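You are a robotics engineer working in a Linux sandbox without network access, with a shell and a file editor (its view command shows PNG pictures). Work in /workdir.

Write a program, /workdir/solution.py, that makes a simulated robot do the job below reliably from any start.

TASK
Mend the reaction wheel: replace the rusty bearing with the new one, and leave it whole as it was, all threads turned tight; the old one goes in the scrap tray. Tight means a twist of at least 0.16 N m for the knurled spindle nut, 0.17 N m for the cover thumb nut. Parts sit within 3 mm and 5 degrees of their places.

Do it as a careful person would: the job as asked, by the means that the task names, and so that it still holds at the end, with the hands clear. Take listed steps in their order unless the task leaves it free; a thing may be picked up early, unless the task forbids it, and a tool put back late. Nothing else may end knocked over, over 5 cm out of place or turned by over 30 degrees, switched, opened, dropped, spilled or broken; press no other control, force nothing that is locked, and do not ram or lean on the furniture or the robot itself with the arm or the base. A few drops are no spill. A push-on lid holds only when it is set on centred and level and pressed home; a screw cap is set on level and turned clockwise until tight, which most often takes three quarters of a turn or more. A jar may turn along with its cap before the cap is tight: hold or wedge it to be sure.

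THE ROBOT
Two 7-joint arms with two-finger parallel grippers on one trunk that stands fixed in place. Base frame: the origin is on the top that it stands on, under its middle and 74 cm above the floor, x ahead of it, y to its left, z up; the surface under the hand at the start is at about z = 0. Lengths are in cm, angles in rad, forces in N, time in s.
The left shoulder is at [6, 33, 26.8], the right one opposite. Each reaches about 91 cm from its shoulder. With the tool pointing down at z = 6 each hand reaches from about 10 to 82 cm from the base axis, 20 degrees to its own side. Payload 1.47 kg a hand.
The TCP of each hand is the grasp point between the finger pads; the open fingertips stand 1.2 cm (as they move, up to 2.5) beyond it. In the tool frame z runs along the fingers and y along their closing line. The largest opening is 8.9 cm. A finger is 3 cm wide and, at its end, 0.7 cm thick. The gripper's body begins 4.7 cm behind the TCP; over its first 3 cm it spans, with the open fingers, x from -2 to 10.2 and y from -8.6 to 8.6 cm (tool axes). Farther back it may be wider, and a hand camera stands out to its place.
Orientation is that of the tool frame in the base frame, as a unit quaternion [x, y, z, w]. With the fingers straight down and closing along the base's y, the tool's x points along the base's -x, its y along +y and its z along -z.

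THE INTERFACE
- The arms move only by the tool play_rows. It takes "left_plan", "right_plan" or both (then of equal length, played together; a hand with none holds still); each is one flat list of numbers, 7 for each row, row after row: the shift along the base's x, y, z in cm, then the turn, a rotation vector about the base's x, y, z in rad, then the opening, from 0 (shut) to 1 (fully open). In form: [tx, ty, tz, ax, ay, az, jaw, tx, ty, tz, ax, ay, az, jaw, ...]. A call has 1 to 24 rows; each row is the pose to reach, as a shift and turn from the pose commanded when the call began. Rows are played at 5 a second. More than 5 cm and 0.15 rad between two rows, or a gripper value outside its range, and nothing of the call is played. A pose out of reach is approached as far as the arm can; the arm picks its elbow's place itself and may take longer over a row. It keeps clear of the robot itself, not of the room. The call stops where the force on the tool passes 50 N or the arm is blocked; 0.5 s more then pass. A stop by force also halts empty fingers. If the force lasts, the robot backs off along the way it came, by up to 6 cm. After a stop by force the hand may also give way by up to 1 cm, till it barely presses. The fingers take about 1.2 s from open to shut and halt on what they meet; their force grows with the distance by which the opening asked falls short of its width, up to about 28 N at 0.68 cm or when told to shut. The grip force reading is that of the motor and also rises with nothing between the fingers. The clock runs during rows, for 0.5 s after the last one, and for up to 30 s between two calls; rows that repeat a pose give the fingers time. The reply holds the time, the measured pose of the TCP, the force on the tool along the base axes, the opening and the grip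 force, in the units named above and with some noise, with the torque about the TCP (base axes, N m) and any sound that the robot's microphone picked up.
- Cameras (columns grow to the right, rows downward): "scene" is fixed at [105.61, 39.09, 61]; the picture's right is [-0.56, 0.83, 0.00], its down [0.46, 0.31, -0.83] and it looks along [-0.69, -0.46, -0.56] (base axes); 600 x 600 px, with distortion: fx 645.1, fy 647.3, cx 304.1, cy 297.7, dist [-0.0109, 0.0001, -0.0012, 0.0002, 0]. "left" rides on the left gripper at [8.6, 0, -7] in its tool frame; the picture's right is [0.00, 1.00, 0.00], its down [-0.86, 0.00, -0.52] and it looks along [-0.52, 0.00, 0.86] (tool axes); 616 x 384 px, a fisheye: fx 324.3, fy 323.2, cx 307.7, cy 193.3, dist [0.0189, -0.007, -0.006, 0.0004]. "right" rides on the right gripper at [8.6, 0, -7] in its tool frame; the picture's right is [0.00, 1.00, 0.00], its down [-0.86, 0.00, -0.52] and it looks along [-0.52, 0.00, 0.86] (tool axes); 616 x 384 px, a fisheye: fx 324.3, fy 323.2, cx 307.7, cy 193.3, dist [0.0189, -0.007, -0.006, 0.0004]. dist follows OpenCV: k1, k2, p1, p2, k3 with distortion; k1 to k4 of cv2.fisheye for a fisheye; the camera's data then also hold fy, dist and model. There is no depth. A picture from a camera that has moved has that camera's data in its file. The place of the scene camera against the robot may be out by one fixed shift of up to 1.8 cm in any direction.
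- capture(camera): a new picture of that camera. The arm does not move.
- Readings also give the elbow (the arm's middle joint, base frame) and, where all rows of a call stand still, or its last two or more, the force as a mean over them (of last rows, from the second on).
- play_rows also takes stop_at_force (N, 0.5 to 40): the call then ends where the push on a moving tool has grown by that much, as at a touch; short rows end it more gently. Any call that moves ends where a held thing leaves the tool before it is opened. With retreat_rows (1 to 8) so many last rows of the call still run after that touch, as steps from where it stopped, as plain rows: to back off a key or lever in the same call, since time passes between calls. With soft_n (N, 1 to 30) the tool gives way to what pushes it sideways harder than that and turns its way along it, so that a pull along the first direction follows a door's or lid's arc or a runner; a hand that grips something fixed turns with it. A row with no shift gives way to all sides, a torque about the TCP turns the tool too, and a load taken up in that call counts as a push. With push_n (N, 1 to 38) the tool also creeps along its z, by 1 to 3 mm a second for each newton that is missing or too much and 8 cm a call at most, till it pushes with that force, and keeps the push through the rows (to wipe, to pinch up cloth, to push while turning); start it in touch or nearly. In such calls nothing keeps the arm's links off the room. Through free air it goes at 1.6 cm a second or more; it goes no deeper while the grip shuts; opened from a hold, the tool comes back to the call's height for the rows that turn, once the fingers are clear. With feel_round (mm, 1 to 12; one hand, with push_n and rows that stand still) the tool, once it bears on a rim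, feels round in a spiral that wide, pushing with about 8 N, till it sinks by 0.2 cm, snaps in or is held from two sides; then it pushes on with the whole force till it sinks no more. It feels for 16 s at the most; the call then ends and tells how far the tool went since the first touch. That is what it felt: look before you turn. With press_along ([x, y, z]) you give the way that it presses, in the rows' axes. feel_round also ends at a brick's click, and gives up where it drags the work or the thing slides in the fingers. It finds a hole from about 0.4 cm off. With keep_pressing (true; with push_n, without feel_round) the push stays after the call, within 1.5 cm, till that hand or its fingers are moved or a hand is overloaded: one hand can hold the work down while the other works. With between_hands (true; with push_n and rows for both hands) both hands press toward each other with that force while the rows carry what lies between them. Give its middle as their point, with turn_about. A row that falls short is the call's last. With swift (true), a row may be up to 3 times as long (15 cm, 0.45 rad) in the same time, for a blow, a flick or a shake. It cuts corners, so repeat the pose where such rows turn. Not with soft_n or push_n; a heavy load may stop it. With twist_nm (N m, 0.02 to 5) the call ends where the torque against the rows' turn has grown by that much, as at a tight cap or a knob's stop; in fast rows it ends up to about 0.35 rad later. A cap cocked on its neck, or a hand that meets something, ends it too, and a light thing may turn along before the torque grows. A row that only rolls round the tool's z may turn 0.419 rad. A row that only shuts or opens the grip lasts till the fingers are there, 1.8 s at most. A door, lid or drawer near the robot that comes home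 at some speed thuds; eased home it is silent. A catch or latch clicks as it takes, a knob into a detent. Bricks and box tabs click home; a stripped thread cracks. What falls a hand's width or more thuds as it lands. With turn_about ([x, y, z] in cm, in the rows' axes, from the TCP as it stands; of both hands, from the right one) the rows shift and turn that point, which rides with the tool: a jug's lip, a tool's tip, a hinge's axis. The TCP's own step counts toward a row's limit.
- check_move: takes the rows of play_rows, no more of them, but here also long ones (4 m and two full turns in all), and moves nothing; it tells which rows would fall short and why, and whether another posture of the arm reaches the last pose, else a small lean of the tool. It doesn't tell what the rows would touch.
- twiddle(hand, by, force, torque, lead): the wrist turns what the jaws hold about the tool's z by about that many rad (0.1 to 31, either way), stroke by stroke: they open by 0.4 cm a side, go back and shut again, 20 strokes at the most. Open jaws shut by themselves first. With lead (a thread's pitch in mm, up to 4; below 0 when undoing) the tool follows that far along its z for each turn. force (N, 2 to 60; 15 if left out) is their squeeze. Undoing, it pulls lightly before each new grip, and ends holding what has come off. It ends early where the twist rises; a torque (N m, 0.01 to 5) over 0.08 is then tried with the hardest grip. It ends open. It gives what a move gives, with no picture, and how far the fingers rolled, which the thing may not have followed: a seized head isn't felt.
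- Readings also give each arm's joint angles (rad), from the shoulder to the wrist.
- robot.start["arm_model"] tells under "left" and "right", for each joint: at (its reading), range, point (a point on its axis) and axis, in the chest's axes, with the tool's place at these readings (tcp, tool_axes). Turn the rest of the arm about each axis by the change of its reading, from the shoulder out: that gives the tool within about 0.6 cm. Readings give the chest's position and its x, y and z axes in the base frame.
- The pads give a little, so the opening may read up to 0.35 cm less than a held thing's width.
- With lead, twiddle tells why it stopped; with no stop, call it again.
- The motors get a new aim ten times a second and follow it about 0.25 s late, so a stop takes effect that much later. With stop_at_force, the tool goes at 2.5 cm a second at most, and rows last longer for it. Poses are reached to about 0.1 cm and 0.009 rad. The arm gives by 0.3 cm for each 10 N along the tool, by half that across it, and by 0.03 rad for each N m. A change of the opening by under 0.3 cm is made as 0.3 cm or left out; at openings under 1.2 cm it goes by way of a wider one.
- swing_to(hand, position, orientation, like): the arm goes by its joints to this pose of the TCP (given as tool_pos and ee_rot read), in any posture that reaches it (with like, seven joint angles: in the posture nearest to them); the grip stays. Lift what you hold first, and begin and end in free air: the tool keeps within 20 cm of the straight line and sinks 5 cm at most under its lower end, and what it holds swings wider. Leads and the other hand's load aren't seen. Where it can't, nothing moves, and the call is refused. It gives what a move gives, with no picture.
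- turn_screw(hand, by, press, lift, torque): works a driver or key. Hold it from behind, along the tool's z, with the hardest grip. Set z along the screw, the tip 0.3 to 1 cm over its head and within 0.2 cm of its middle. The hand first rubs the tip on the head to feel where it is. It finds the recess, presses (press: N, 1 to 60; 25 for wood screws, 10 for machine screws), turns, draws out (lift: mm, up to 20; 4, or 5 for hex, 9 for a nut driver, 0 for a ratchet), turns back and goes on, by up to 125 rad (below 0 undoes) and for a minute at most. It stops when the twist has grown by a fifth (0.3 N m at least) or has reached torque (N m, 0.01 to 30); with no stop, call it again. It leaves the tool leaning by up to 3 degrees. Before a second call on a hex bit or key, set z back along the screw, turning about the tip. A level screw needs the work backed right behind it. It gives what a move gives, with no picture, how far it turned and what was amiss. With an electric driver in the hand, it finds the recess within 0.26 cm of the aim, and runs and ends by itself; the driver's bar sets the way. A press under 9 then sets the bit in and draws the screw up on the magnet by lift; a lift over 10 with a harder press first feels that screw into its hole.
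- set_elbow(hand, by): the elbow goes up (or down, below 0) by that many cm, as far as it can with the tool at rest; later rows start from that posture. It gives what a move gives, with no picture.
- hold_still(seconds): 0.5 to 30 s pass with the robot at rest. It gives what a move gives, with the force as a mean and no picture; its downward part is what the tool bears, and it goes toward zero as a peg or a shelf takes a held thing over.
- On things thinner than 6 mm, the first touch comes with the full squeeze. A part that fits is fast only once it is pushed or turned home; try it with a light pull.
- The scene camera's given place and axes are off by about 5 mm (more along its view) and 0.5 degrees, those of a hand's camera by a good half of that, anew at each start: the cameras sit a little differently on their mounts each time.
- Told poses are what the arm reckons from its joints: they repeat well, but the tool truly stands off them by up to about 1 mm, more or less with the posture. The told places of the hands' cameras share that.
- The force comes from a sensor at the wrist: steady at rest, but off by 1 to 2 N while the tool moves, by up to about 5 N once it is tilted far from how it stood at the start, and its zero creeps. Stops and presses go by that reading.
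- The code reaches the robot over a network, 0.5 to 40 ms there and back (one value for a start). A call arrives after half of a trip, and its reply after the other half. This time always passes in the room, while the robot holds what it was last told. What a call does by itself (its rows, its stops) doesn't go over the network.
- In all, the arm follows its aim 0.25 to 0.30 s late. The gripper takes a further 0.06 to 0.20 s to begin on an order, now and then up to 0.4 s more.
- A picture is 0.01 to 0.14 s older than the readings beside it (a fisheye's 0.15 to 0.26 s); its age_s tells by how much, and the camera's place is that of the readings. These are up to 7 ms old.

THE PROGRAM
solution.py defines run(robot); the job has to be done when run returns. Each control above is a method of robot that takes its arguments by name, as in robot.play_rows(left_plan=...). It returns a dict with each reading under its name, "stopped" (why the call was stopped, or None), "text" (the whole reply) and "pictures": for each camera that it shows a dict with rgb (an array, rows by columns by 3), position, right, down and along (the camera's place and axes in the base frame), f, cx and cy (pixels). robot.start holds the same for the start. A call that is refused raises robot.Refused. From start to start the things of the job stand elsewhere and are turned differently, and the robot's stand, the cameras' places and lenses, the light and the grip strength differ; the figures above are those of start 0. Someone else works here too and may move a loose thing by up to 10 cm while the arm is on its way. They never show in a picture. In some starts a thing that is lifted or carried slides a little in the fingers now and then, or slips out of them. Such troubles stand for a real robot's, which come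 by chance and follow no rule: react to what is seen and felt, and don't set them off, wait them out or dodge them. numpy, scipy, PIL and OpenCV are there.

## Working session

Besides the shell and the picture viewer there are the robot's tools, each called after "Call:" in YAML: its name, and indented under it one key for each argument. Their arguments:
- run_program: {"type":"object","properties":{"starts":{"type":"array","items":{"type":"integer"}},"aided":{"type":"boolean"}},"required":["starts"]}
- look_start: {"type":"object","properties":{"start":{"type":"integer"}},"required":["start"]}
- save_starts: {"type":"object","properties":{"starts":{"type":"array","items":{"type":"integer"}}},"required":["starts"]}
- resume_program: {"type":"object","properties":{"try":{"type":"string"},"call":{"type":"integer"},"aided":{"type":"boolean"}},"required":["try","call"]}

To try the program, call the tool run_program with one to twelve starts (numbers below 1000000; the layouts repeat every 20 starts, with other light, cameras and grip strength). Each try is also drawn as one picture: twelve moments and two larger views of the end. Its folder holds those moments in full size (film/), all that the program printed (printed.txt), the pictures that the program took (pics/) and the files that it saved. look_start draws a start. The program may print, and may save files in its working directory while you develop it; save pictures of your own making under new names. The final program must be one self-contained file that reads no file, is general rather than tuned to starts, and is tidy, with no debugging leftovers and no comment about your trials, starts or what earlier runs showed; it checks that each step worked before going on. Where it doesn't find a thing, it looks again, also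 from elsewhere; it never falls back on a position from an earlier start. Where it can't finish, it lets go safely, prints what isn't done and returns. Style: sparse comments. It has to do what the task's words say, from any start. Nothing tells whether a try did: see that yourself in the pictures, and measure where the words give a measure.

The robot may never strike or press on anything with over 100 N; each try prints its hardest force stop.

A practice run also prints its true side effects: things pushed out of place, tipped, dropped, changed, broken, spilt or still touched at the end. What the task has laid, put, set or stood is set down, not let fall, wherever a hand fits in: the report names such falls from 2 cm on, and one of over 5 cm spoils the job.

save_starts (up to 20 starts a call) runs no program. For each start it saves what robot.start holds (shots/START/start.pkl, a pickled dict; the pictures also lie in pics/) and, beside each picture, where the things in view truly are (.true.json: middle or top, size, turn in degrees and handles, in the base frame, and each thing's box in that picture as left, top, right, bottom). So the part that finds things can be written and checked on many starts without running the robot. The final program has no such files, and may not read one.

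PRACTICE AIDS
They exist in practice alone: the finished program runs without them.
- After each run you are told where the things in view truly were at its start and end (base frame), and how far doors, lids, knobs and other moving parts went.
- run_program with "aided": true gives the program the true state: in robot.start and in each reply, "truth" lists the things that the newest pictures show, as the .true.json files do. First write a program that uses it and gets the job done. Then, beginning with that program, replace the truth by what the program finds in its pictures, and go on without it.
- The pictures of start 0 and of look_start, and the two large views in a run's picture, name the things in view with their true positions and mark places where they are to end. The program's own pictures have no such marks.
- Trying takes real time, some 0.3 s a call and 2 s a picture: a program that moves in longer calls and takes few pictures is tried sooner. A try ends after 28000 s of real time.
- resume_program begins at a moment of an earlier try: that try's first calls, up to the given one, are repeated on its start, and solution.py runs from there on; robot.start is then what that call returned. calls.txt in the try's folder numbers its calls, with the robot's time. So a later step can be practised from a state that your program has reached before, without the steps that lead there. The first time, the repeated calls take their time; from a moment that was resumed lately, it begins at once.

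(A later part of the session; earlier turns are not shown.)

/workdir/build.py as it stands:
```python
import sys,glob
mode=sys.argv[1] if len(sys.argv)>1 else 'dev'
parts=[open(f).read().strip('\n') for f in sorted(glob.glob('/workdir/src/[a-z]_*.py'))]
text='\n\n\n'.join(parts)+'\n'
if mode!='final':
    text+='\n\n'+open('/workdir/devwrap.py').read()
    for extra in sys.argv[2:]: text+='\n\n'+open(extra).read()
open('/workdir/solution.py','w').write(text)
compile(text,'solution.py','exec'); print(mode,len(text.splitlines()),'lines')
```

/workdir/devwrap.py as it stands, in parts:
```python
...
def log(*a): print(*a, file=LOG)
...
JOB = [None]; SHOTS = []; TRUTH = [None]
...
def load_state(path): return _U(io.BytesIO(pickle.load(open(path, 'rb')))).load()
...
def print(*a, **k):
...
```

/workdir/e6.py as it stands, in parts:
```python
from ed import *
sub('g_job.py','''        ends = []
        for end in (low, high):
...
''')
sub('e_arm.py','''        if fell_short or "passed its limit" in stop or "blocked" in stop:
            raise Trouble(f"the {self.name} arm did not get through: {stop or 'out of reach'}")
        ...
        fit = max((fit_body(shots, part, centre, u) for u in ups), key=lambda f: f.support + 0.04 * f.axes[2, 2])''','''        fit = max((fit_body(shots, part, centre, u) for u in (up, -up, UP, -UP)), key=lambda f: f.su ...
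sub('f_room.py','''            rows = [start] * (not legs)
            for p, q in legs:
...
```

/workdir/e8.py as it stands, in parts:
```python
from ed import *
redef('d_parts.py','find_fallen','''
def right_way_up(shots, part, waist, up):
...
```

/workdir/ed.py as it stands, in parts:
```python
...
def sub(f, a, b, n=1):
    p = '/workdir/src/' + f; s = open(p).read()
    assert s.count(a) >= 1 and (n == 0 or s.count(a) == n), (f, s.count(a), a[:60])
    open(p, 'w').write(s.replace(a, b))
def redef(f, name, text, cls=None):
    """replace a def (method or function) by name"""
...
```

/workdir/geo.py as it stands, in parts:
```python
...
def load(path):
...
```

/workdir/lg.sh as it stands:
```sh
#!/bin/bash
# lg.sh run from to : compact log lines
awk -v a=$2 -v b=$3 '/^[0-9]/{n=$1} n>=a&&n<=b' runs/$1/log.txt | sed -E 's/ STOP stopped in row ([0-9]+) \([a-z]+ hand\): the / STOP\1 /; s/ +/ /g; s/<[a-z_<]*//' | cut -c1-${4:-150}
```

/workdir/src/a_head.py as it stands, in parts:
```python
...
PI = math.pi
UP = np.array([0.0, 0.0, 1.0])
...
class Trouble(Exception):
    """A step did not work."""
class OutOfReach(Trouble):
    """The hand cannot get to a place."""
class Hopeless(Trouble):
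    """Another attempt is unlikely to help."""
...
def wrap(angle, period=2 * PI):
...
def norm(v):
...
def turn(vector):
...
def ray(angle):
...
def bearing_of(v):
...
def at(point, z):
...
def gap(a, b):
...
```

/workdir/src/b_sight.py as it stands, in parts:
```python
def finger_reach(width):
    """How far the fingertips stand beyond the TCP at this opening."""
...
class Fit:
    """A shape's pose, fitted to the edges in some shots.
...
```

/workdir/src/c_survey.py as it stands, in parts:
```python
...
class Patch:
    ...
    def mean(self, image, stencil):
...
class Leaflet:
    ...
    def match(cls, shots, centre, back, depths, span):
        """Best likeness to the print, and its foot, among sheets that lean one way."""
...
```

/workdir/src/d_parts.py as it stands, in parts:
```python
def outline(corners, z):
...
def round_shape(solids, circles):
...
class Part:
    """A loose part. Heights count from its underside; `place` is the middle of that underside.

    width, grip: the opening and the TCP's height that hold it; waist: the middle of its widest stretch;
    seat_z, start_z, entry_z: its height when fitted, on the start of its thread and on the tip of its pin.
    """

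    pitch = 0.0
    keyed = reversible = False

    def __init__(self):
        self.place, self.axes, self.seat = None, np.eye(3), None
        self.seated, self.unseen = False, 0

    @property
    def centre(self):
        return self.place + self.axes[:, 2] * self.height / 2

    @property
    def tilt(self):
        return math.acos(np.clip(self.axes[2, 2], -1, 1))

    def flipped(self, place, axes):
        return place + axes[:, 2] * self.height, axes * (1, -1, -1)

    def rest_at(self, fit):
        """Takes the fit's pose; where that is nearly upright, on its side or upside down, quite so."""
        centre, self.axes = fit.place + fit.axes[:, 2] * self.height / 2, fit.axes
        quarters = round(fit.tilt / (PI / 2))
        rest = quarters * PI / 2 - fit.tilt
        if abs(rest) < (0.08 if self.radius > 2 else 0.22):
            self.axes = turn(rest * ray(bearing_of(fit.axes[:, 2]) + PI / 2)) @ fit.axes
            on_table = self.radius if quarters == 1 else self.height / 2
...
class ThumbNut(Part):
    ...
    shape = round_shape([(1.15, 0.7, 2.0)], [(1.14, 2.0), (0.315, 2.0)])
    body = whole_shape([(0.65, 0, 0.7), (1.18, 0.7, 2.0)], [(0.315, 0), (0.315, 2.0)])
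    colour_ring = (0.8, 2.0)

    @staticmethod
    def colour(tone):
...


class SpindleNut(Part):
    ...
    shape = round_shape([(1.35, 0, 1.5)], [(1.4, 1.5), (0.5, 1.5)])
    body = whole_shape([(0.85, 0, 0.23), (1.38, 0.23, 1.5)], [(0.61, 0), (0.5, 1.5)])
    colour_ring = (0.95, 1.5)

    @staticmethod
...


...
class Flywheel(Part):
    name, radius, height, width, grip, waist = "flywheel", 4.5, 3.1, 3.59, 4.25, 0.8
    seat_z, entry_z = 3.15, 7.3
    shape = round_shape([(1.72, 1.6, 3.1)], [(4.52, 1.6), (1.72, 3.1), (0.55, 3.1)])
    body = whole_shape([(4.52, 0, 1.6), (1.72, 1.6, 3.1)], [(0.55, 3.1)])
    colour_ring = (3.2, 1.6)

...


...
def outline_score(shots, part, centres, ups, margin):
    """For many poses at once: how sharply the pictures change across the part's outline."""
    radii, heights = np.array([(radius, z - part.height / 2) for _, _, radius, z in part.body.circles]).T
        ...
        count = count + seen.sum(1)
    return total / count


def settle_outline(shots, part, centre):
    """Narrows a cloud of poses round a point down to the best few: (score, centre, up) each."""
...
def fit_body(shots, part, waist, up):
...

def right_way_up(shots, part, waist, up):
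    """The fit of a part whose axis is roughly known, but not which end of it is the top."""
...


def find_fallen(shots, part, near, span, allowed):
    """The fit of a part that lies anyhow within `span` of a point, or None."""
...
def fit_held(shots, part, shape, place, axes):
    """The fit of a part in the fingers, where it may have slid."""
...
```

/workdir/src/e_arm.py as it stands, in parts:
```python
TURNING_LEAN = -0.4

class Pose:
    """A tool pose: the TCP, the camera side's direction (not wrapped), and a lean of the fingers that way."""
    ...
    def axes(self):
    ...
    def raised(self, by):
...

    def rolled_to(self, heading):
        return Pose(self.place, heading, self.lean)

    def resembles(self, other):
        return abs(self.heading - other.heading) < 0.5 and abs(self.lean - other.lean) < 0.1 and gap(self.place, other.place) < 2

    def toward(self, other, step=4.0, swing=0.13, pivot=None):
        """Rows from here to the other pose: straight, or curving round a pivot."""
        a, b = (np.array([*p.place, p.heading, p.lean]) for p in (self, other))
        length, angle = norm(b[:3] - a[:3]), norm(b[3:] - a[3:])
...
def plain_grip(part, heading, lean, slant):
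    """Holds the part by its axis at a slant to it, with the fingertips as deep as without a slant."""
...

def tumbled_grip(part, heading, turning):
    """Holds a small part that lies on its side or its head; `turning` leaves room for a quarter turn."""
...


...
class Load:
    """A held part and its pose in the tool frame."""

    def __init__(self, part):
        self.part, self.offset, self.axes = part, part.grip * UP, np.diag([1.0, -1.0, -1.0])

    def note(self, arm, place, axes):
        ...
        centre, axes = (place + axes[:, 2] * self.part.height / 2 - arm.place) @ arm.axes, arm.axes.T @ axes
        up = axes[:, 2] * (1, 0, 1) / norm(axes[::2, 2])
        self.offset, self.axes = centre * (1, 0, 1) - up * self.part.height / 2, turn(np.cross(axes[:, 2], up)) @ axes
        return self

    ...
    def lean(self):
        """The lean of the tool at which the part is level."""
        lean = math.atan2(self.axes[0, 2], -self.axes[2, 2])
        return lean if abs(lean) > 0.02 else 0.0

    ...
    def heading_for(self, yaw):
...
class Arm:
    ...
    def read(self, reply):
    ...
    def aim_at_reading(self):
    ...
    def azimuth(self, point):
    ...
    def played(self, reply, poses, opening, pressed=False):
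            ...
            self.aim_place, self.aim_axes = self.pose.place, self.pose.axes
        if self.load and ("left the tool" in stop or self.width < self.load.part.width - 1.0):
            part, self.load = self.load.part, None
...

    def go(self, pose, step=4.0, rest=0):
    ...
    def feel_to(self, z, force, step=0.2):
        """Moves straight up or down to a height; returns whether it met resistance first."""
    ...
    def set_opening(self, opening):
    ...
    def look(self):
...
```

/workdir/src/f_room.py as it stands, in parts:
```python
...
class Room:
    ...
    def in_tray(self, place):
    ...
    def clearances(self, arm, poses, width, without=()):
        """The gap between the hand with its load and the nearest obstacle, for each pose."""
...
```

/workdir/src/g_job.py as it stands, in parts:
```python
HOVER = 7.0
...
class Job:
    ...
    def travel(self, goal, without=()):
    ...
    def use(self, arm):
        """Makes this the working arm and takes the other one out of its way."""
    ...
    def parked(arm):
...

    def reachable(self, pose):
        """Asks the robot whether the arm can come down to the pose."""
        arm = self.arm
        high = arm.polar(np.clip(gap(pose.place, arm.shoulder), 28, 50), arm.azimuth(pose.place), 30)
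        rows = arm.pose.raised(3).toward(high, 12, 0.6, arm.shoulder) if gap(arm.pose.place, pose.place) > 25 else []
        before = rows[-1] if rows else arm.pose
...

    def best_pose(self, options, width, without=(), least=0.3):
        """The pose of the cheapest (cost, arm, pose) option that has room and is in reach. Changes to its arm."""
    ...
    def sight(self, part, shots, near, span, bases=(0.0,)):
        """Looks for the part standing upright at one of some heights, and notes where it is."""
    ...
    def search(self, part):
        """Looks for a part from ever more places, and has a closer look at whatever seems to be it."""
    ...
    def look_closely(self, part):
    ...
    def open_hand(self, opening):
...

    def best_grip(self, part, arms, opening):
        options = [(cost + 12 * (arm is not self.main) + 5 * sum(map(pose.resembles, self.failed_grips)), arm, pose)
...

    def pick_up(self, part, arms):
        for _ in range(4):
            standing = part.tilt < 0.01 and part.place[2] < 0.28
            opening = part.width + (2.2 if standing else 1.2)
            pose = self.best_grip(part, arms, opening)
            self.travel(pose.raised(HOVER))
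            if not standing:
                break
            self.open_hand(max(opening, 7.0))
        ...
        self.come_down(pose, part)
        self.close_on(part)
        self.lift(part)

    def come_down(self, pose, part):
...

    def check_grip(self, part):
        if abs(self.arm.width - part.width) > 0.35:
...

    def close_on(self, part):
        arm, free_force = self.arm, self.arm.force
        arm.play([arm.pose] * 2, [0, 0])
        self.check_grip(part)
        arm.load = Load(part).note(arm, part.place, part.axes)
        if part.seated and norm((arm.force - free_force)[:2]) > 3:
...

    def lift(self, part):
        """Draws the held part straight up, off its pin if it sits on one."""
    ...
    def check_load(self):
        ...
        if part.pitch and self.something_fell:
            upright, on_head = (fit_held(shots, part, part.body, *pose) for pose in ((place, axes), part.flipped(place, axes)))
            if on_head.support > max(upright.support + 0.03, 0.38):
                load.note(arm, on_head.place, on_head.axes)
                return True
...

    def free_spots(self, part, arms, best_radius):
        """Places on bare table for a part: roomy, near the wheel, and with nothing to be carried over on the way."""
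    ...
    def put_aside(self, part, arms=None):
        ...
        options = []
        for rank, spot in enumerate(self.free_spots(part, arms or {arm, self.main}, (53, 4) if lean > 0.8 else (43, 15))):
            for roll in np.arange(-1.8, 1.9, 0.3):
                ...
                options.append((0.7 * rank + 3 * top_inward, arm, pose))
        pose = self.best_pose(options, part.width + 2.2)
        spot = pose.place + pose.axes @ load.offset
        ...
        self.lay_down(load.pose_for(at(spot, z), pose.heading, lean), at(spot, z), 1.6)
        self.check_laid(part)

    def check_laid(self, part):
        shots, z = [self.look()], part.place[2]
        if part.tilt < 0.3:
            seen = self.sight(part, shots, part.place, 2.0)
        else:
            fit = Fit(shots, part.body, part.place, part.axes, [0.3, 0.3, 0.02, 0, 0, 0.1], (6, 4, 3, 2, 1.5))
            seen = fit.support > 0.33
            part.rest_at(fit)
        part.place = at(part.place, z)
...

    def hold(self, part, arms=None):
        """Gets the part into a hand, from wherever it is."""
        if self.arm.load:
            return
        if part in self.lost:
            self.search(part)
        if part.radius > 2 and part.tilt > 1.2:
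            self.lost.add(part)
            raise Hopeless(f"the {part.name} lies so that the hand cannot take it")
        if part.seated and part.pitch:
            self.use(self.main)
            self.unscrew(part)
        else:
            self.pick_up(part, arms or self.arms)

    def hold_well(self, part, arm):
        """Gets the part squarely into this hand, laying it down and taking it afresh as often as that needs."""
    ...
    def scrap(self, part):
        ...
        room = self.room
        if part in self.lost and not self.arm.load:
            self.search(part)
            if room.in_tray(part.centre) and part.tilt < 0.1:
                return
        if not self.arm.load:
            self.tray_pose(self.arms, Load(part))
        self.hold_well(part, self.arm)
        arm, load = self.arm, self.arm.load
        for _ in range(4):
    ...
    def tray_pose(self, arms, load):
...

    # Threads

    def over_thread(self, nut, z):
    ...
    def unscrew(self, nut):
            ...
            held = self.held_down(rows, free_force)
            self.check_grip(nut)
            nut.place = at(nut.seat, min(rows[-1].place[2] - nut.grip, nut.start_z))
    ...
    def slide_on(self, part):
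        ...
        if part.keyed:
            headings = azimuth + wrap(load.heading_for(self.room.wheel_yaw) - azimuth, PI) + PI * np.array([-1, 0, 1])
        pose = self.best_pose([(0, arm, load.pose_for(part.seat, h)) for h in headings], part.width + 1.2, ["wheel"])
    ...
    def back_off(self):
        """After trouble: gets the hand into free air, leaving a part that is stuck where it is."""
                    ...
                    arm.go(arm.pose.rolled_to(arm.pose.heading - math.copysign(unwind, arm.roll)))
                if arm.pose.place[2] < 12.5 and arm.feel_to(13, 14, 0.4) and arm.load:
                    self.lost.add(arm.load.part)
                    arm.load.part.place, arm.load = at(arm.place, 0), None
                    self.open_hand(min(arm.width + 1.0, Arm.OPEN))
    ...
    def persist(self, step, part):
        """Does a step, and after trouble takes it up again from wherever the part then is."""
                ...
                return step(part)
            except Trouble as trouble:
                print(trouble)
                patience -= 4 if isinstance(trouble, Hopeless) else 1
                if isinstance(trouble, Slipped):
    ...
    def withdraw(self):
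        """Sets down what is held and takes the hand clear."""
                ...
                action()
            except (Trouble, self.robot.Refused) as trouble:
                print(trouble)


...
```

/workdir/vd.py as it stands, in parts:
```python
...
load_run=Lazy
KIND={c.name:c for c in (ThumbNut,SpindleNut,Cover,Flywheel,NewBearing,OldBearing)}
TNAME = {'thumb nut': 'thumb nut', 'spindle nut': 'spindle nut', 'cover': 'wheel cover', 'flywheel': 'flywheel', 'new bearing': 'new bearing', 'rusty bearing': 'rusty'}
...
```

```bash
cd /workdir && cp -r src src_bak2 && cat > t25.py <<'EOF'
from vd import *
import re
out={}; pat=sys.argv[1:] or ['028_*','027_*','023_*','026_*']
for run in sorted(d.split('/')[-1] for p in pat for d in glob.glob('runs/'+p)):
    try: S=load_run(run)
    except Exception: continue
    seen={}
    for l in open(f'runs/{run}/log.txt'):
        m=re.match(r' +fallen (.*) shot (\d+) n (\d+) span (\S+) ',l)
        if not m: continue
        name,k,n,span=m[1],int(m[2]),int(m[3]),float(m[4])
        if span>17 or k>=len(S): continue
        eye=np.mean([q['eye'] for q in S.M[k-n+1:k+1]],0)
        T=[t for q in S.M[k-n+1:k+1] for t in q['truth'] or [] if TNAME[name] in t['name'] and 'centre' in t]
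        if not T: continue
        t=min(T,key=lambda t:gap(t['centre'],eye)-5*(t['tilt']>5)); c=np.array(t['centre'])
        key=(name,span<5,tuple((c[:2]/2).round(0)),t['tilt']//20)
        if key in seen or gap(c,eye)>span+4: continue
        seen[key]=1; part=KIND[name](); shots=S[k-n+1:k+1]
        if None in shots: continue
        f=find_fallen(shots,part,c+(0.5,-0.4,0),2.5,lambda p:True)
        if f:
            part.rest_at(f); e=part.centre-c; dt=math.degrees(part.tilt)-t['tilt']
            if part.reversible: dt=min(abs(dt),abs(180-math.degrees(part.tilt)-t['tilt']))
            ok=norm(e[:2])<0.35 and abs(e[2])<0.4 and abs(dt)<14
        out.setdefault((name,span<5),[]).append((bool(f) and ok,'%s:%d t%d z%.1f'%(run[-3:],k,t['tilt'],c[2])+(' e%.1f,%.1f t%.0f s%.2f'%(norm(e[:2]),e[2],math.degrees(part.tilt),f.support) if f else ' none')))
for k,v in sorted(out.items()): print(k,'%d/%d'%(sum(a for a,_ in v),len(v)),' | '.join(b for a,b in v if not a))
EOF
time timeout 570 python3 t25.py
```

```text
('cover', False) 8/8 
('cover', True) 8/8 
('flywheel', False) 13/13 
('flywheel', True) 13/13 
('new bearing', False) 8/8 
('new bearing', True) 7/8 113:34 t0 z0.7 none
('rusty bearing', False) 3/3 
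('rusty bearing', True) 3/3 
('spindle nut', False) 8/13 122:125 t164 z5.9 e0.1,-0.2 t0 s0.63 | 126:60 t180 z0.8 e0.1,-0.1 t0 s0.60 | 126:88 t180 z0.8 e0.1,-0.1 t0 s0.66 | 132:24 t126 z6.4 e0.2,-0.2 t56 s0.61 | 133:50 t121 z1.5 none
('spindle nut', True) 8/13 122:128 t164 z5.9 e0.1,-0.2 t16 s0.67 | 126:63 t180 z0.8 e0.1,-0.1 t0 s0.61 | 126:91 t180 z0.8 e0.1,-0.1 t0 s0.60 | 132:27 t126 z6.4 e0.2,-0.2 t56 s0.48 | 133:59 t121 z1.5 none
('thumb nut', False) 9/21 120:25 t180 z1.0 e0.1,-0.7 t0 s0.56 | 122:28 t180 z1.0 e0.2,-0.7 t0 s0.66 | 122:44 t180 z1.0 e0.1,-0.7 t0 s0.58 | 122:182 t180 z1.0 e0.1,-0.7 t0 s0.62 | 123:18 t0 z6.6 e0.5,1.9 t0 s0.60 | 123:99 t0 z6.6 e2.8,-0.1 t0 s0.63 | 124:18 t90 z6.8 e0.9,0.0 t90 s0.35 | 125:18 t180 z1.0 e0.1,-0.9 t0 s0.51 | 135:18 t180 z1.0 e0.0,-0.7 t0 s0.55 | 135:321 t180 z1.0 e0.1,-0.6 t0 s0.57 | 135:336 t180 z1.0 e2.6,-0.8 t0 s0.59 | 135:469 t180 z1.0 e0.1,-0.6 t0 s0.58
('thumb nut', True) 10/18 120:28 t180 z1.0 e0.1,-0.7 t0 s0.57 | 122:24 t180 z1.0 e0.1,-0.6 t0 s0.62 | 122:40 t180 z1.0 e0.1,-0.7 t0 s0.61 | 122:185 t180 z1.0 e0.1,-0.7 t0 s0.54 | 125:21 t180 z1.0 e0.1,-0.8 t0 s0.51 | 135:21 t180 z1.0 e0.1,-0.8 t0 s0.52 | 135:324 t180 z1.0 e0.1,-0.8 t0 s0.45 | 135:472 t180 z1.0 e0.0,-0.7 t0 s0.51
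real	3m9.758s
user	3m9.050s
sys	0m0.365s
```

```bash
cd /workdir && cat > e9.py <<'EOF'
from ed import *
D,E,F,G='d_parts.py','e_arm.py','f_room.py','g_job.py'
sub(D,'''    seat_z, start_z, entry_z: its height when fitted, on the start of its thread and on the tip of its pin.
    """

    pitch = 0.0
''','''    seat_z, start_z, entry_z: its height when fitted, on the start of its thread and on the tip of its pin;
    underside: edges that show only from below; ring_width: the width of a ring there that can be gripped.
    """

    pitch = ring_width = 0.0
    underside = None
''')
sub(D,'''    def flipped(self, place, axes):''','''    @property
    def small(self):
        return self.radius < 2

    @property
    def standing(self):
        return self.tilt < 0.01 and self.place[2] < 0.28

    @property
    def on_head(self):
        return self.tilt > 2.4

    def flipped(self, place, axes):''')
sub(D,'''[(0.315, 0), (0.315, 2.0)])
''','''[(0.42, 0), (0.315, 2.0)])
    underside = round_shape([(0.65, 0, 0.7), (1.18, 0.7, 2.0)], [(0.65, 0), (0.65, 0.7)])
''')
sub(D,'''[(0.61, 0), (0.5, 1.5)])
''','''[(0.61, 0), (0.5, 1.5)])
    underside = round_shape([(0.85, 0, 0.23), (1.38, 0.23, 1.5)], [(0.85, 0), (0.85, 0.23)])
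''')
sub(D,'''    seat_z, entry_z = 3.15, 7.3
''','''    seat_z, entry_z, ring_width = 3.15, 7.3, 4.04
''')
sub(D,'''(1.72, 1.6, 3.1)], [(0.55, 3.1)])
''','''(1.72, 1.6, 3.1)], [(0.55, 3.1), (3.7, 0)])
    underside = round_shape([(4.52, 0, 1.6)], [(3.7, 0)])
''')
sub(D,'''    return total / count


def settle''','''    lowest = centres[:, 2] + (ups[:, 2:] * heights - np.hypot(ups[:, :1], ups[:, 1:2]) * radii).min(1)
    return total / count + 0.4 * np.minimum(lowest + 0.15, 0)


def settle''')
sub(D,'''how sharply the pictures change across the part's outline."""''','''how sharply the pictures change across the part's outline, if that is above the table."""''')
redef(D,'right_way_up','''
def shows_underside(shots, part, fit):
    return part.underside and Fit(shots, part.underside, fit.place, fit.axes, [0.05] * 3 + [0] * 3, (2, 1.5)).support > 0.3


def right_way_up(shots, part, waist, up):
    """The fit of a part whose axis is roughly known, but not which end of it is the top."""
    best = max((fit_body(shots, part, waist, u) for u in (up, -up, UP, -UP)), key=lambda f: f.support)
    twin = fit_body(shots, part, best.place + part.waist * best.axes[:, 2], -best.axes[:, 2])
    if part.reversible or abs(best.axes[2, 2]) < 0.3:
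        return max(best, twin, key=lambda f: f.support)
    upright, on_head = sorted((best, twin), key=lambda f: f.tilt)
    return on_head if shows_underside(shots, part, on_head) else upright
''')
EOF
python3 e9.py && time timeout 570 python3 t25.py
```

```text
('cover', False) 8/8 
('cover', True) 8/8 
('flywheel', False) 13/13 
('flywheel', True) 13/13 
('new bearing', False) 6/8 101:41 t180 z0.7 e0.5,0.5 t180 s0.33 | 113:31 t0 z0.7 none
('new bearing', True) 8/8 
('rusty bearing', False) 3/3 
('rusty bearing', True) 3/3 
('spindle nut', False) 11/13 126:60 t180 z0.8 e0.2,-0.1 t0 s0.61 | 133:50 t121 z1.5 none
('spindle nut', True) 12/13 133:59 t121 z1.5 none
('thumb nut', False) 12/21 122:37 t51 z1.1 e0.5,0.5 t132 s0.41 | 123:18 t0 z6.6 e0.5,1.9 t0 s0.60 | 123:99 t0 z6.6 e2.8,-0.1 t0 s0.63 | 124:18 t90 z6.8 e0.9,0.0 t90 s0.35 | 125:18 t180 z1.0 e0.1,-0.8 t0 s0.53 | 135:18 t180 z1.0 e0.0,-0.7 t0 s0.56 | 135:321 t180 z1.0 e0.1,-0.6 t0 s0.55 | 135:336 t180 z1.0 e2.6,-0.0 t180 s0.55 | 135:469 t180 z1.0 e0.1,-0.6 t0 s0.57
('thumb nut', True) 18/18 
real	3m16.994s
user	3m16.821s
sys	0m0.211s
```

```bash
cd /workdir && cat > e10.py <<'EOF'
from ed import *
import re
D,E,F,G='d_parts.py','e_arm.py','f_room.py','g_job.py'
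for f in (D,E,G):
    p='/workdir/src/'+f; s=open(p).read()
    s=s.replace('return self.radius < 2','return self.radius <  2')
    s=re.sub(r'\b(part|self)\.radius > 2\b',r'\1.large',s); s=re.sub(r'\b(part|self)\.radius < 2\b',r'not \1.large',s)
    s=s.replace('''def small(self):
        return self.radius <  2''','''def large(self):
        return self.radius > 2''')
    open(p,'w').write(s)
sub(D,'(7, 5, 4, 3, 2, 1.5)[not part.large:])','(7,) * part.large + (5, 4, 3, 2, 1.5))')
sub(E,'TURNING_LEAN = -0.4','LEANS = (-0.5, 0.9)')
sub(E,'''    def rolled_to(self, heading):
        return Pose(self.place, heading, self.lean)
''','''    def rolled_to(self, heading):
        return Pose(self.place, heading, self.lean)

    def shifted(self, aside=0.0, ahead=0.0):
        return Pose(self.place + self.axes @ (aside, 0, ahead), self.heading, self.lean)

    def lowest_tip(self, width):
        return self.place[2] - finger_reach(width) * math.cos(self.lean) - 1.5 * abs(math.sin(self.lean))
''')
redef(E,'tumbled_grip','''
def tumbled_grip(part, heading, width, turning=False):
    """Holds a small part that lies on its side or its head; `turning` leaves room for a quarter turn."""
    now, then = (part.height - part.waist, part.radius) if part.on_head else (part.radius, part.waist)
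    deep, aside, leans = now - 0.2, 0.0, np.array(LEANS)
    if turning:
        deep, aside = np.linalg.solve(np.c_[np.cos(leans), -np.sin(leans)], (now - 0.15, then) - 1.5 * np.abs(np.sin(leans)))
    return Pose(part.place + part.waist * part.axes[:, 2], heading, leans[0] * turning).shifted(aside, deep - finger_reach(width))
''')
redef(E,'grips','''
def headings_along(line, azimuth):
    return [azimuth + wrap(bearing_of(line) - azimuth, PI) + k * PI for k in (-1, 0, 1)]


def side_grips(part, azimuth):
    """(cost, pose) for the ways to take a part across its axis."""
    up, headings = part.axes[:, 2] * (-1 if part.on_head else 1), list(azimuth + np.arange(-2.1, 2.2, 0.3))
    for line in [up] * (up[2] < 0.999) + [part.axes[:, 0]] * part.keyed:
        headings += headings_along(line, azimuth)
    for heading in headings:
        skew, along = abs(up @ ray(heading + PI / 2)), math.atan2(-up @ ray(heading), up[2])
        if skew > 0.17:
            continue
        cost = 10 * skew + 3 * (part.keyed and abs(part.axes[:, 0] @ ray(heading + PI / 2)) > 0.02)
        if part.tilt > 0.7 and not part.large:
            for aside in 0, -1.1, 1.1:
                yield cost + 6 + 2 * abs(aside), tumbled_grip(part, heading, part.width).shifted(aside)
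            if along < 0 or part.on_head:
                yield cost, tumbled_grip(part, heading, part.width, True)
            continue
        loose = itertools.product((0, 0.2, 0.35, 0.5, 0.7, -0.2, -0.35), (0, -0.9, 0.9))
        for slant, aside in [(0, 0)] if part.seated or part.on_head else loose:
            if LEANS[0] < along + slant < LEANS[1]:
                yield (cost + 4 * bool(slant or aside) + 4 * abs(slant) + 2 * abs(aside),
                       plain_grip(part, heading, along + slant, slant).shifted(aside))


def end_grips(part, azimuth):
    """(cost, pose) for the ways to take a small part that lies on its side by its two ends."""
    middle = (part.height / 2 - part.waist) * part.axes[:, 2]
    for heading, aside in itertools.product(headings_along(np.cross(UP, part.axes[:, 2]), azimuth), (0, -0.9, 0.9)):
        pose = tumbled_grip(part, heading, part.height).shifted(aside)
        yield 2 * abs(aside), Pose(pose.place + middle, heading)


def kinds_of_grip(part):
    """(grips, the part's width between the fingers, their play on the way down), the best kind first."""
    if part.large and part.tilt > 1.2:
        return [(side_grips, part.ring_width, 0.6)] * bool(part.on_head and part.ring_width)
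    across = [(side_grips, part.width, play) for play in ((2.2, 1.0) if part.standing else (1.2, 0.7))]
    return across + [(end_grips, part.height, 1.0)] * bool(abs(part.axes[2, 2]) < 0.3)
''')
sub(E,'''    def __init__(self, part):
        self.part, self.offset, self.axes = part, part.grip * UP, np.diag([1.0, -1.0, -1.0])
''','''    def __init__(self, part, width=None):
        self.part, self.width = part, width or part.width
        self.offset, self.axes = part.grip * UP, np.diag([1.0, -1.0, -1.0])
''')
sub(E,'''        up = axes[:, 2] * (1, 0, 1) / norm(axes[::2, 2])
''','''        up = axes[:, 2] * ((0, 1, 0) if abs(axes[1, 2]) > 0.7 else (1, 0, 1))
        up /= norm(up)
''')
sub(E,'''        """The lean of the tool at which the part is level."""
        lean = math.atan2(self.axes[0, 2], -self.axes[2, 2])
''','''        """The lean of the tool at which the part is level; a quarter turn where it is held by its ends."""
        lean = PI / 2 if abs(self.axes[1, 2]) > 0.7 else math.atan2(self.axes[0, 2], -self.axes[2, 2])
''')
sub(E,'''            if -0.5 < lean < 1.25 or part.large:
                break
        return float(np.clip(lean, -0.5, 1.25)), z''','''            if LEANS[0] - 0.1 < lean < LEANS[1] + 0.25 or part.large:
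                break
        return float(np.clip(lean, *LEANS)), z''')
sub(E,'self.width < self.load.part.width - 1.0','self.width < self.load.width - 1.0')

redef(G,'best_grip','''
    def best_grip(self, part, arms):
        """The pose at which to take a part, its width between the fingers, and their opening on the way down."""
        for grips, width, play in kinds_of_grip(part):
            options = [(cost + 12 * (arm is not self.main) + 5 * sum(map(pose.resembles, self.failed_grips)), arm, pose)
                       for arm in arms for cost, pose in grips(part, arm.azimuth(part.centre)) if pose.lowest_tip(width) > 0]
            with contextlib.suppress(OutOfReach):
                return self.best_pose(options, width + play, [part] + ["wheel"] * part.seated, 0.05), width, width + play
        raise OutOfReach(f"the {part.name} lies so that the hand cannot take it")
''')
sub(G,'''            standing = part.tilt < 0.01 and part.place[2] < 0.28
            opening = part.width + (2.2 if standing else 1.2)
            pose = self.best_grip(part, arms, opening)
            self.travel(pose.raised(HOVER))
            if not standing:
''','''            pose, width, opening = self.best_grip(part, arms)
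            self.travel(pose.raised(HOVER))
            if not part.standing:
''')
sub(G,'''        self.close_on(part)
        self.lift(part)
''','''        self.close_on(part, width)
        self.lift(part)
        if part.large and part.on_head:
            self.pass_over(part)
''')
redef(G,'check_grip','''
    def check_grip(self, part, width):
        if abs(self.arm.width - width) > 0.35:
            self.open_hand(max(self.arm.width, width) + 0.6)
            self.lost.add(part)
            raise Trouble(f"the fingers missed the {part.name}")
''')
sub(G,'self.check_grip(nut)','self.check_grip(nut, nut.width)',2)
sub(G,'''    def close_on(self, part):''','''    def close_on(self, part, width):''')
sub(G,'''        self.check_grip(part)
        arm.load = Load(part).note''','''        self.check_grip(part, width)
        arm.load = Load(part, width).note''')
sub(G,'''            upright, on_head = (fit_held(shots, part, part.body, *pose) for pose in ((place, axes), part.flipped(place, axes)))
            if on_head.support > max(upright.support + 0.03, 0.38):
''','''            on_head = fit_held(shots, part, part.body, *part.flipped(place, axes))
            if shows_underside(shots, part, on_head):
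''')
sub(G,'''    def free_spots(self''','''    def meeting_poses(self, part):
        """For both hands, the lowest level poses with room at which they stand tip to tip across a part."""
        options = []
        for x, y, z, swing in itertools.product((34, 40, 46), (0, -7, 7, -14, 14), (20, 26, 32, 38), (0, 0.3, -0.3)):
            poses = {arm: Pose((x, y, z), swing - arm.side * PI / 2, PI / 2).shifted(ahead=part.height / 2 - part.grip)
                     for arm in self.arms}
            cost = z + 0.2 * abs(x - 40) + 0.2 * abs(y) + 5 * abs(swing) + max(18 - gap((x, y), self.room.wheel), 0)
            options.append((cost, poses))
        for _, poses in sorted(options, key=lambda option: option[0]):
            ways = {arm: self.way_to_meet(pose) for arm, pose in poses.items()}
            if all(all(map(arm.in_range, way)) and self.room.clearances(arm, way, 6.0).min() > 4 for arm, way in ways.items()):
                return poses
        raise OutOfReach(f"no room to turn the {part.name} over")

    @staticmethod
    def way_to_meet(pose):
        start = Pose(pose.shifted(ahead=-16).place, pose.heading)
        return [start] + start.toward(pose.shifted(ahead=-16)) + pose.shifted(ahead=-16).toward(pose)

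    def pass_over(self, part):
        """Turns a part over: the hand that holds it by its underside gives it to the other, which takes its hub."""
        giver, taker = sorted(self.arms, key=lambda arm: arm is not self.arm)
        poses = self.meeting_poses(part)
        ways = {arm: self.way_to_meet(pose) for arm, pose in poses.items()}
        try:
            for self.arm in giver, taker:
                self.travel(ways[self.arm][0])
                self.arm.play(ways[self.arm][1:None if self.arm is giver else -2])
            self.open_hand(part.width + 2.4)
            if taker.play(taker.pose.toward(poses[taker], 0.5), stop_at_force=6):
                taker.go(taker.pose.shifted(ahead=-0.2))
            taker.play([taker.pose] * 2, [0, 0])
            self.check_grip(part, part.width)
            giver.load, taker.load = None, Load(part)
            giver.set_opening(giver.width + 0.5)
            giver.go(giver.pose.shifted(ahead=-2), 0.7)
        finally:
            self.draw_apart()

    def draw_apart(self):
        """After a meeting: both hands back off and hang straight again, and the empty one is parked."""
        for self.arm in sorted(self.arms, key=lambda arm: bool(arm.load)):
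            if self.arm.pose.lean > 1:
                self.arm.go(self.arm.pose.shifted(ahead=-12), 2.5)
            self.straighten()
            if not self.arm.load:
                self.travel(self.parked(self.arm))

    def straighten(self):
        if abs(self.arm.pose.lean) > 0.25:
            self.travel(Pose(self.arm.pose.place, self.arm.pose.heading))

    def free_spots(self''')
sub(G,'(53, 4) if lean > 0.8 else (43, 15)','(50, 6) if lean > 0.6 else (43, 15)')
sub(G,'pose = self.best_pose(options, part.width + 2.2)','pose = self.best_pose(options, load.width + 2.2)')
redef(G,'check_laid','''
    def check_laid(self, part):
        self.straighten()
        if part.tilt < 0.3 and self.sight(part, [self.look()], part.place, 2.0):
            part.place = at(part.place, 0)
        elif not self.look_closely(part):
            self.search(part)
''')
sub(G,'''        if part.large and part.tilt > 1.2:
            self.lost.add(part)
            raise Hopeless(f"the {part.name} lies so that the hand cannot take it")
''','')
EOF
python3 e10.py && grep -n "not part.large\|not self.large" src/*.py; python3 build.py dev
```

```text
src/d_parts.py:206:    patch = Patch(near, span + part.radius, 0.1 if span < 9 and not part.large else 0.14)
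src/e_arm.py:76:        if part.tilt > 0.7 and not part.large:
dev 2165 lines
```

```bash
cd /workdir && cat > e11.py <<'EOF'
from ed import *
D,E,F,G='d_parts.py','e_arm.py','f_room.py','g_job.py'
sub(G,'''        self.lift(part)
        if part.large and part.on_head:
            self.pass_over(part)
''','''        self.lift(part)
''')
for n in ('meeting_poses','way_to_meet','pass_over','draw_apart','straighten'): redef(G,n,'')
sub(G,'''    def reachable(self, pose):''','''    def straighten(self):
        if abs(self.arm.pose.lean) > 0.25:
            with contextlib.suppress(OutOfReach):
                self.travel(Pose(self.arm.pose.place, self.arm.pose.heading))

    def reachable(self, pose):''')
sub(G,'''    # Threads
''','''    # Turning a large part over

    def meeting_ways(self, part):
        """For each hand, rows from a hanging pose to where both stand level and tip to tip across a part."""
        def cost(spot):
            x, y, z, swing = spot
            return z + 0.2 * abs(x - 40) + 0.2 * abs(y) + 5 * abs(swing) + max(18 - gap(spot, self.room.wheel), 0)

        spots = itertools.product((34, 40, 46), (0, -7, 7, -14, 14), (20, 26, 32, 38), (0, 0.3, -0.3))
        for *point, swing in sorted(spots, key=cost):
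            ways = {}
            for arm in self.arms:
                end = Pose(point, swing - arm.side * PI / 2, PI / 2).shifted(ahead=part.height / 2 - part.grip)
                level = end.shifted(ahead=-16)
                hanging = Pose(level.place, level.heading)
                ways[arm] = [hanging, *hanging.toward(level), *level.toward(end)]
            if all(all(map(arm.in_range, way)) and self.room.clearances(arm, way, 6.0).min() > 4 for arm, way in ways.items()):
                return ways
        raise OutOfReach(f"no room to turn the {part.name} over")

    def pass_over(self, part):
        """The hand that holds a part by its underside gives it to the other, which takes it by its top."""
        giver, taker = sorted(self.arms, key=lambda arm: arm is not self.arm)
        ways = self.meeting_ways(part)
        self.travel(ways[giver][0])
        giver.play(ways[giver][1:])
        self.arm = taker
        self.open_hand(part.width + 2.4)
        self.travel(ways[taker][0])
        taker.play(ways[taker][1:-1])
        if taker.play(taker.pose.toward(ways[taker][-1], 0.4), stop_at_force=6):
            taker.go(taker.pose.shifted(ahead=-0.2))
        taker.play([taker.pose] * 2, [0, 0])
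        self.check_grip(part, part.width)
        giver.load, taker.load = None, Load(part)
        giver.set_opening(giver.width + 0.5)
        self.draw_apart()

    def draw_apart(self):
        """Both hands back off from their meeting and hang straight again; an empty one is parked."""
        for arm in sorted(self.arms, key=lambda arm: bool(arm.load)):
            self.arm = arm
            if arm.pose.lean > 1.2:
                arm.play([arm.pose.shifted(ahead=-by) for by in (0.7, 2, 5, 8, 11, 14, 14)])
            self.straighten()
            if not arm.load:
                with contextlib.suppress(OutOfReach):
                    self.travel(self.parked(arm))

    # Threads
''')
redef(G,'hold','''
    def hold(self, part, arms=None):
        """Gets the part into a hand, from wherever it is."""
        if not self.arm.load:
            if part in self.lost:
                self.search(part)
            if part.seated and part.pitch:
                self.use(self.main)
                self.unscrew(part)
            else:
                self.pick_up(part, arms or self.arms)
        if part.large and abs(self.arm.load.lean) > 2:
            self.pass_over(part)
''')
sub(G,'''        arm = self.arm
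        if not arm.load and arm.opening == 0:
''','''        if any(arm.pose.lean > 1.2 for arm in self.arms):
            self.draw_apart()
        arm = self.arm
        if not arm.load and arm.opening == 0:
''')
sub(G,'''                    arm.feel_to(13, 14, 0.4)
                return
''','''                    arm.feel_to(13, 14, 0.4)
                return self.straighten()
''')
sub(G,'''        if part in self.lost and not self.arm.load:
            self.search(part)
            if room.in_tray(part.centre) and part.tilt < 0.1:
                return
        if not self.arm.load:
            self.tray_pose(self.arms, Load(part))
        self.hold_well(part, self.arm)
''','''        if not self.arm.load:
            self.tray_pose(self.arms, Load(part))
        try:
            self.hold_well(part, self.arm)
        except OutOfReach:
            if self.arm.load or part in self.lost or not room.in_tray(part.centre):
                raise
            return
''')
EOF
python3 e11.py
cat > x_res.py <<'EOF'
# resume: RES = (run, state call, index of first step, lost part attr)
def real_run(robot):
    run_, call, first, lost = RES
    job = load_state(f'/workdir/runs/{run_}/state_{call}.pkl'); JOB[0] = job; job.robot = robot
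    for a in job.arms:
        a.robot = robot; a.read(robot.start); a.aim_at_reading(); a.load = None; a.opening = a.width
    steps = job.steps()[first:LAST]
    if lost:
        part = steps[0][2]; job.lost.add(part); part.place, part.seated = at(job.arm.place, 0), False; job.something_fell = True
    try:
        job.back_off()
        while steps:
            job.persist(*steps[0][1:]); steps.pop(0)
    except Trouble as t: print('Stopped', t)
    job.withdraw()
EOF
echo "RES=('027_start106',198,4,True); LAST=5" > x_par.py; python3 build.py dev x_res.py x_par.py; ./lg.sh 027_start106 205 213
```

```text
dev 2189 lines
205 381 l close_on 2 [33.19 17.05 7.42] h-0.53 l0.004 F[-0.9 0.2 0.5] T[0.01 0.05 -0.01] w3.48 j-0.03 e56 
206 384 l feel_to 12 stop_=14 [33.17 17.12 12.10] h-0.53 l0.003 F[-0.1 0.1 -5.3] T[-0.01 0.00 0.00] w3.48 j-0.04 e56 
207 385 l lift 1 [33.16 17.09 13.33] h-0.53 l0.004 F[0.1 0.0 -5.1] T[0.01 0.01 -0.01] w3.48 j-0.04 e55 
210 386 l travel 12 [16.23 11.27 13.38] h-1.15 l0.007 F[0.3 0.2 0.4] T[-0.01 0.04 -0.01] w0.00 j-0.20 e51 STOP7 held thing left the tool; 
!!! the flywheel slipped out of the fingers
211 388 l set_opening 1 [16.23 11.28 13.36] h-1.15 l0.004 F[0.7 0.1 0.1] T[-0.01 0.11 -0.01] w1.00 j-0.20 e51 
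212 390 l set_opening 1 [16.23 11.28 13.35] h-1.15 l0.004 F[0.4 0.1 0.2] T[0.02 0.05 0.00] w8.88 j-0.20 e51 
```

Call:
resume_program:
  try: "027_start106"
  call: 210
  aided: true

```text
start 106: the program ran to its end; ended at 414 s after 26 calls; force stops 0; side effects: none; picture: runs/031_start106/film.png
truly, at the start (base frame, cm): new bearing middle [47.2, 33.7, 0.7], turned 105.0 degrees; domed wheel cover middle [33.1, 17.1, 6.9], turned -135.0 degrees; cover thumb nut middle [37.9, 21.9, 6.6], turned -135.0 degrees; cover thumb nut middle [28.3, 12.3, 6.6], turned -135.0 degrees; scrap top [20.6, -3.9, 0.4], turned -75.0 degrees; leaflet middle [45.9, -7.7, 13.3], turned -133.0 degrees; scrap tray middle [20.6, -3.9, 1.3], turned -75.0 degrees; wiring chart middle [73.6, -23.4, 13.3], turned 45.0 degrees
truly, at the end (base frame, cm): new bearing middle [47.2, 33.7, 0.7], turned 105.0 degrees; brass flywheel middle [25.2, 4.3, 1.6], turned -116.0 degrees; domed wheel cover middle [63.2, 27.0, 1.7], turned 174.0 degrees; knurled spindle nut middle [32.7, 41.6, 0.8], turned -118.0 degrees; cover thumb nut middle [37.3, 35.1, 1.0], turned -131.0 degrees; cover thumb nut middle [48.7, 24.6, 1.0], turned -121.0 degrees; rusty bearing middle [33.1, 17.1, 3.7], turned -135.0 degrees; scrap top [21.4, -7.3, 0.4], turned -86.0 degrees; scrap tray middle [21.4, -7.3, 1.3], turned -86.0 degrees; leaflet middle [45.9, -7.7, 13.3], turned -133.0 degrees
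                                     ~~~~~^^^^^^^^^^^^^^^^^^^^^^^^^^^^^^^^
  File "solution.py", line 842, in side_grips
    for line in [up] * (up[2] < 0.999) + [part.axes[:, 0]] * part.keyed:
                ~~~~~^~~~~~~~~~~~~~~~~
TypeError: can't multiply sequence by non-int of type 'numpy.bool'
```

```bash
cd /workdir && grep -nE '[])] \* (\(|bool|part|self|arm|not|room)|EITHER \*|solids \*' src/*.py | cut -c1-190
```

```text
src/b_sight.py:38:        return self.middle + self.focus * q[..., :2] * (bent / off_axis)[..., None]
src/b_sight.py:106:        for x, y, radius, bottom, top in self.solids * self.flanks:
src/b_sight.py:108:            for side in EITHER * (away > 3 * radius and top - bottom > 0.5):
src/c_survey.py:37:        line = np.arange(-round(radius / self.step), round(radius / self.step) + 1) * self.step
src/c_survey.py:97:        score = (rim - 0.6 * patch.mean(yellow, np.abs(out - 0.9) < 0.7)) * (patch.away(near) < span)
src/c_survey.py:169:            spread = ((grey * grey) @ inside - greys ** 2 / count + 0.01 * count) * (seen @ slid ** 2 - inks ** 2 / count + count)
src/d_parts.py:44:        return self.place + self.axes[:, 2] * self.height / 2
src/d_parts.py:63:        return place + axes[:, 2] * self.height, axes * (1, -1, -1)
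src/d_parts.py:67:        centre, self.axes = fit.place + fit.axes[:, 2] * self.height / 2, fit.axes
src/d_parts.py:74:        self.place = centre - self.axes[:, 2] * self.height / 2
src/d_parts.py:167:        return np.clip((tone[..., 0] - tone[..., 1]) / 0.15, 0, 1) * (1 - redness(tone) * 0.6)
src/d_parts.py:212:        score = score * np.minimum(tint / 0.5, 1) * (patch.away(near) <= span)
src/d_parts.py:235:        score = np.exp((total - 0.7) / (views + 0.3)) * (patch.away(near) <= span) * (views > 1)
src/d_parts.py:319:    fits = [Fit(shots, shape, place - slide * UP, axes, leeway, (7,) * part.large + (5, 4, 3, 2, 1.5))
src/e_arm.py:39:            length = norm([b[0] - a[0], max(a[0], b[0]) * (b[1] - a[1]), b[2] - a[2]])
src/e_arm.py:41:        rows = [a + (b - a) * (i + 1) / count for i in range(count)]
src/e_arm.py:68:    up, headings = part.axes[:, 2] * (-1 if part.on_head else 1), list(azimuth + np.arange(-2.1, 2.2, 0.3))
src/e_arm.py:69:    for line in [up] * (up[2] < 0.999) + [part.axes[:, 0]] * part.keyed:
src/e_arm.py:91:    middle = (part.height / 2 - part.waist) * part.axes[:, 2]
src/e_arm.py:100:        return [(side_grips, part.ring_width, 0.6)] * bool(part.on_head and part.ring_width)
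src/e_arm.py:102:    return across + [(end_grips, part.height, 1.0)] * bool(abs(part.axes[2, 2]) < 0.3)
src/e_arm.py:114:        centre, axes = (place + axes[:, 2] * self.part.height / 2 - arm.place) @ arm.axes, arm.axes.T @ axes
src/e_arm.py:115:        up = axes[:, 2] * ((0, 1, 0) if abs(axes[1, 2]) > 0.7 else (1, 0, 1))
src/e_arm.py:305:        rows = {arm: (path + path[-1:] * (count - len(path)))[i:i + 24] for arm, path in paths.items()}
src/f_room.py:53:        ears = [Block(part.place, z + 0.37, 0, EAR[1], bearing_of(part.axes[:, 0]))] * part.keyed
src/f_room.py:129:            rows = [start] * (not legs)
src/f_room.py:132:                rows += [p] * (rolling and not rows)
src/f_room.py:134:            for choice in [self.lowered(arm, rows, without)] * bool(arm.load) + [rows]:
src/g_job.py:303:                return self.best_pose(options, width + play, [part] + ["wheel"] * part.seated, 0.05), width, width + play
src/g_job.py:319:            swing = wrap(bearing_of(part.axes[:, 0]) - ears, PI) * part.keyed
src/g_job.py:408:        for tall in ROBOT_BLOCKS + [room.leaflet] * bool(room.leaflet):
src/g_job.py:623:        arm.play(rows + rows[-1:] * 2, [arm.opening] + [nut.width + 0.9] * (len(rows) + 1))
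src/g_job.py:629:        self.arm.play(rows + [pulled] * 4, [0] * (len(rows) + 4))
```

```bash
cd /workdir && cat > e12.py <<'EOF'
from ed import *
D,E,F,G='d_parts.py','e_arm.py','f_room.py','g_job.py'
sub(E,'''    for line in [up] * (up[2] < 0.999) + [part.axes[:, 0]] * part.keyed:
        headings += headings_along(line, azimuth)
''','''    if up[2] < 0.999:
        headings += headings_along(up, azimuth)
    if part.keyed:
        headings += headings_along(part.axes[:, 0], azimuth)
''')
sub(E,'''        return [(side_grips, part.ring_width, 0.6)] * bool(part.on_head and part.ring_width)''','''        return [(side_grips, part.ring_width, 0.6)] if part.on_head and part.ring_width else []''')
sub(E,'''    return across + [(end_grips, part.height, 1.0)] * bool(abs(part.axes[2, 2]) < 0.3)''','''    return across + [(end_grips, part.height, 1.0)] if abs(part.axes[2, 2]) < 0.3 else across''')
sub(G,'''        for grips, width, play in kinds_of_grip(part):''','''        without = [part, "wheel"] if part.seated else [part]
        for grips, width, play in kinds_of_grip(part):''')
sub(G,'''[part] + ["wheel"] * part.seated, 0.05)''','''without, 0.05)''')
sub(G,'''            headings = azimuth + wrap(load.heading_for(self.room.wheel_yaw) - azimuth, PI) + PI * np.array([-1, 0, 1])''','''            headings = headings_along(ray(load.heading_for(self.room.wheel_yaw)), azimuth)''')
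sub(G,'''            except Trouble as trouble:
                print(trouble)
                patience''','''            except (Trouble, self.robot.Refused) as trouble:
                print(trouble)
                patience''')
EOF
python3 e12.py; python3 build.py dev x_res.py x_par.py
```

```text
dev 2192 lines
```

Call:
resume_program:
  try: "027_start106"
  call: 210
  aided: true

```text
start 106: the program ran to its end; ended at 452 s after 51 calls; force stops 0; side effects: none; picture: runs/032_start106/film.png
truly, at the start (base frame, cm): new bearing middle [47.2, 33.7, 0.7], turned 105.0 degrees; domed wheel cover middle [33.1, 17.1, 6.9], turned -135.0 degrees; cover thumb nut middle [37.9, 21.9, 6.6], turned -135.0 degrees; cover thumb nut middle [28.3, 12.3, 6.6], turned -135.0 degrees; scrap top [20.6, -3.9, 0.4], turned -75.0 degrees; leaflet middle [45.9, -7.7, 13.3], turned -133.0 degrees; scrap tray middle [20.6, -3.9, 1.3], turned -75.0 degrees; wiring chart middle [73.6, -23.4, 13.3], turned 45.0 degrees
truly, at the end (base frame, cm): new bearing middle [47.2, 33.7, 0.7], turned 105.0 degrees; brass flywheel middle [14.2, 10.6, 1.6], turned -110.0 degrees; domed wheel cover middle [63.2, 27.0, 1.7], turned 174.0 degrees; knurled spindle nut middle [32.7, 41.6, 0.8], turned -118.0 degrees; cover thumb nut middle [37.3, 35.1, 1.0], turned -131.0 degrees; cover thumb nut middle [48.7, 24.6, 1.0], turned -121.0 degrees; rusty bearing middle [33.1, 17.1, 3.7], turned -135.0 degrees; scrap top [23.1, -7.7, 0.4], turned -68.0 degrees
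```

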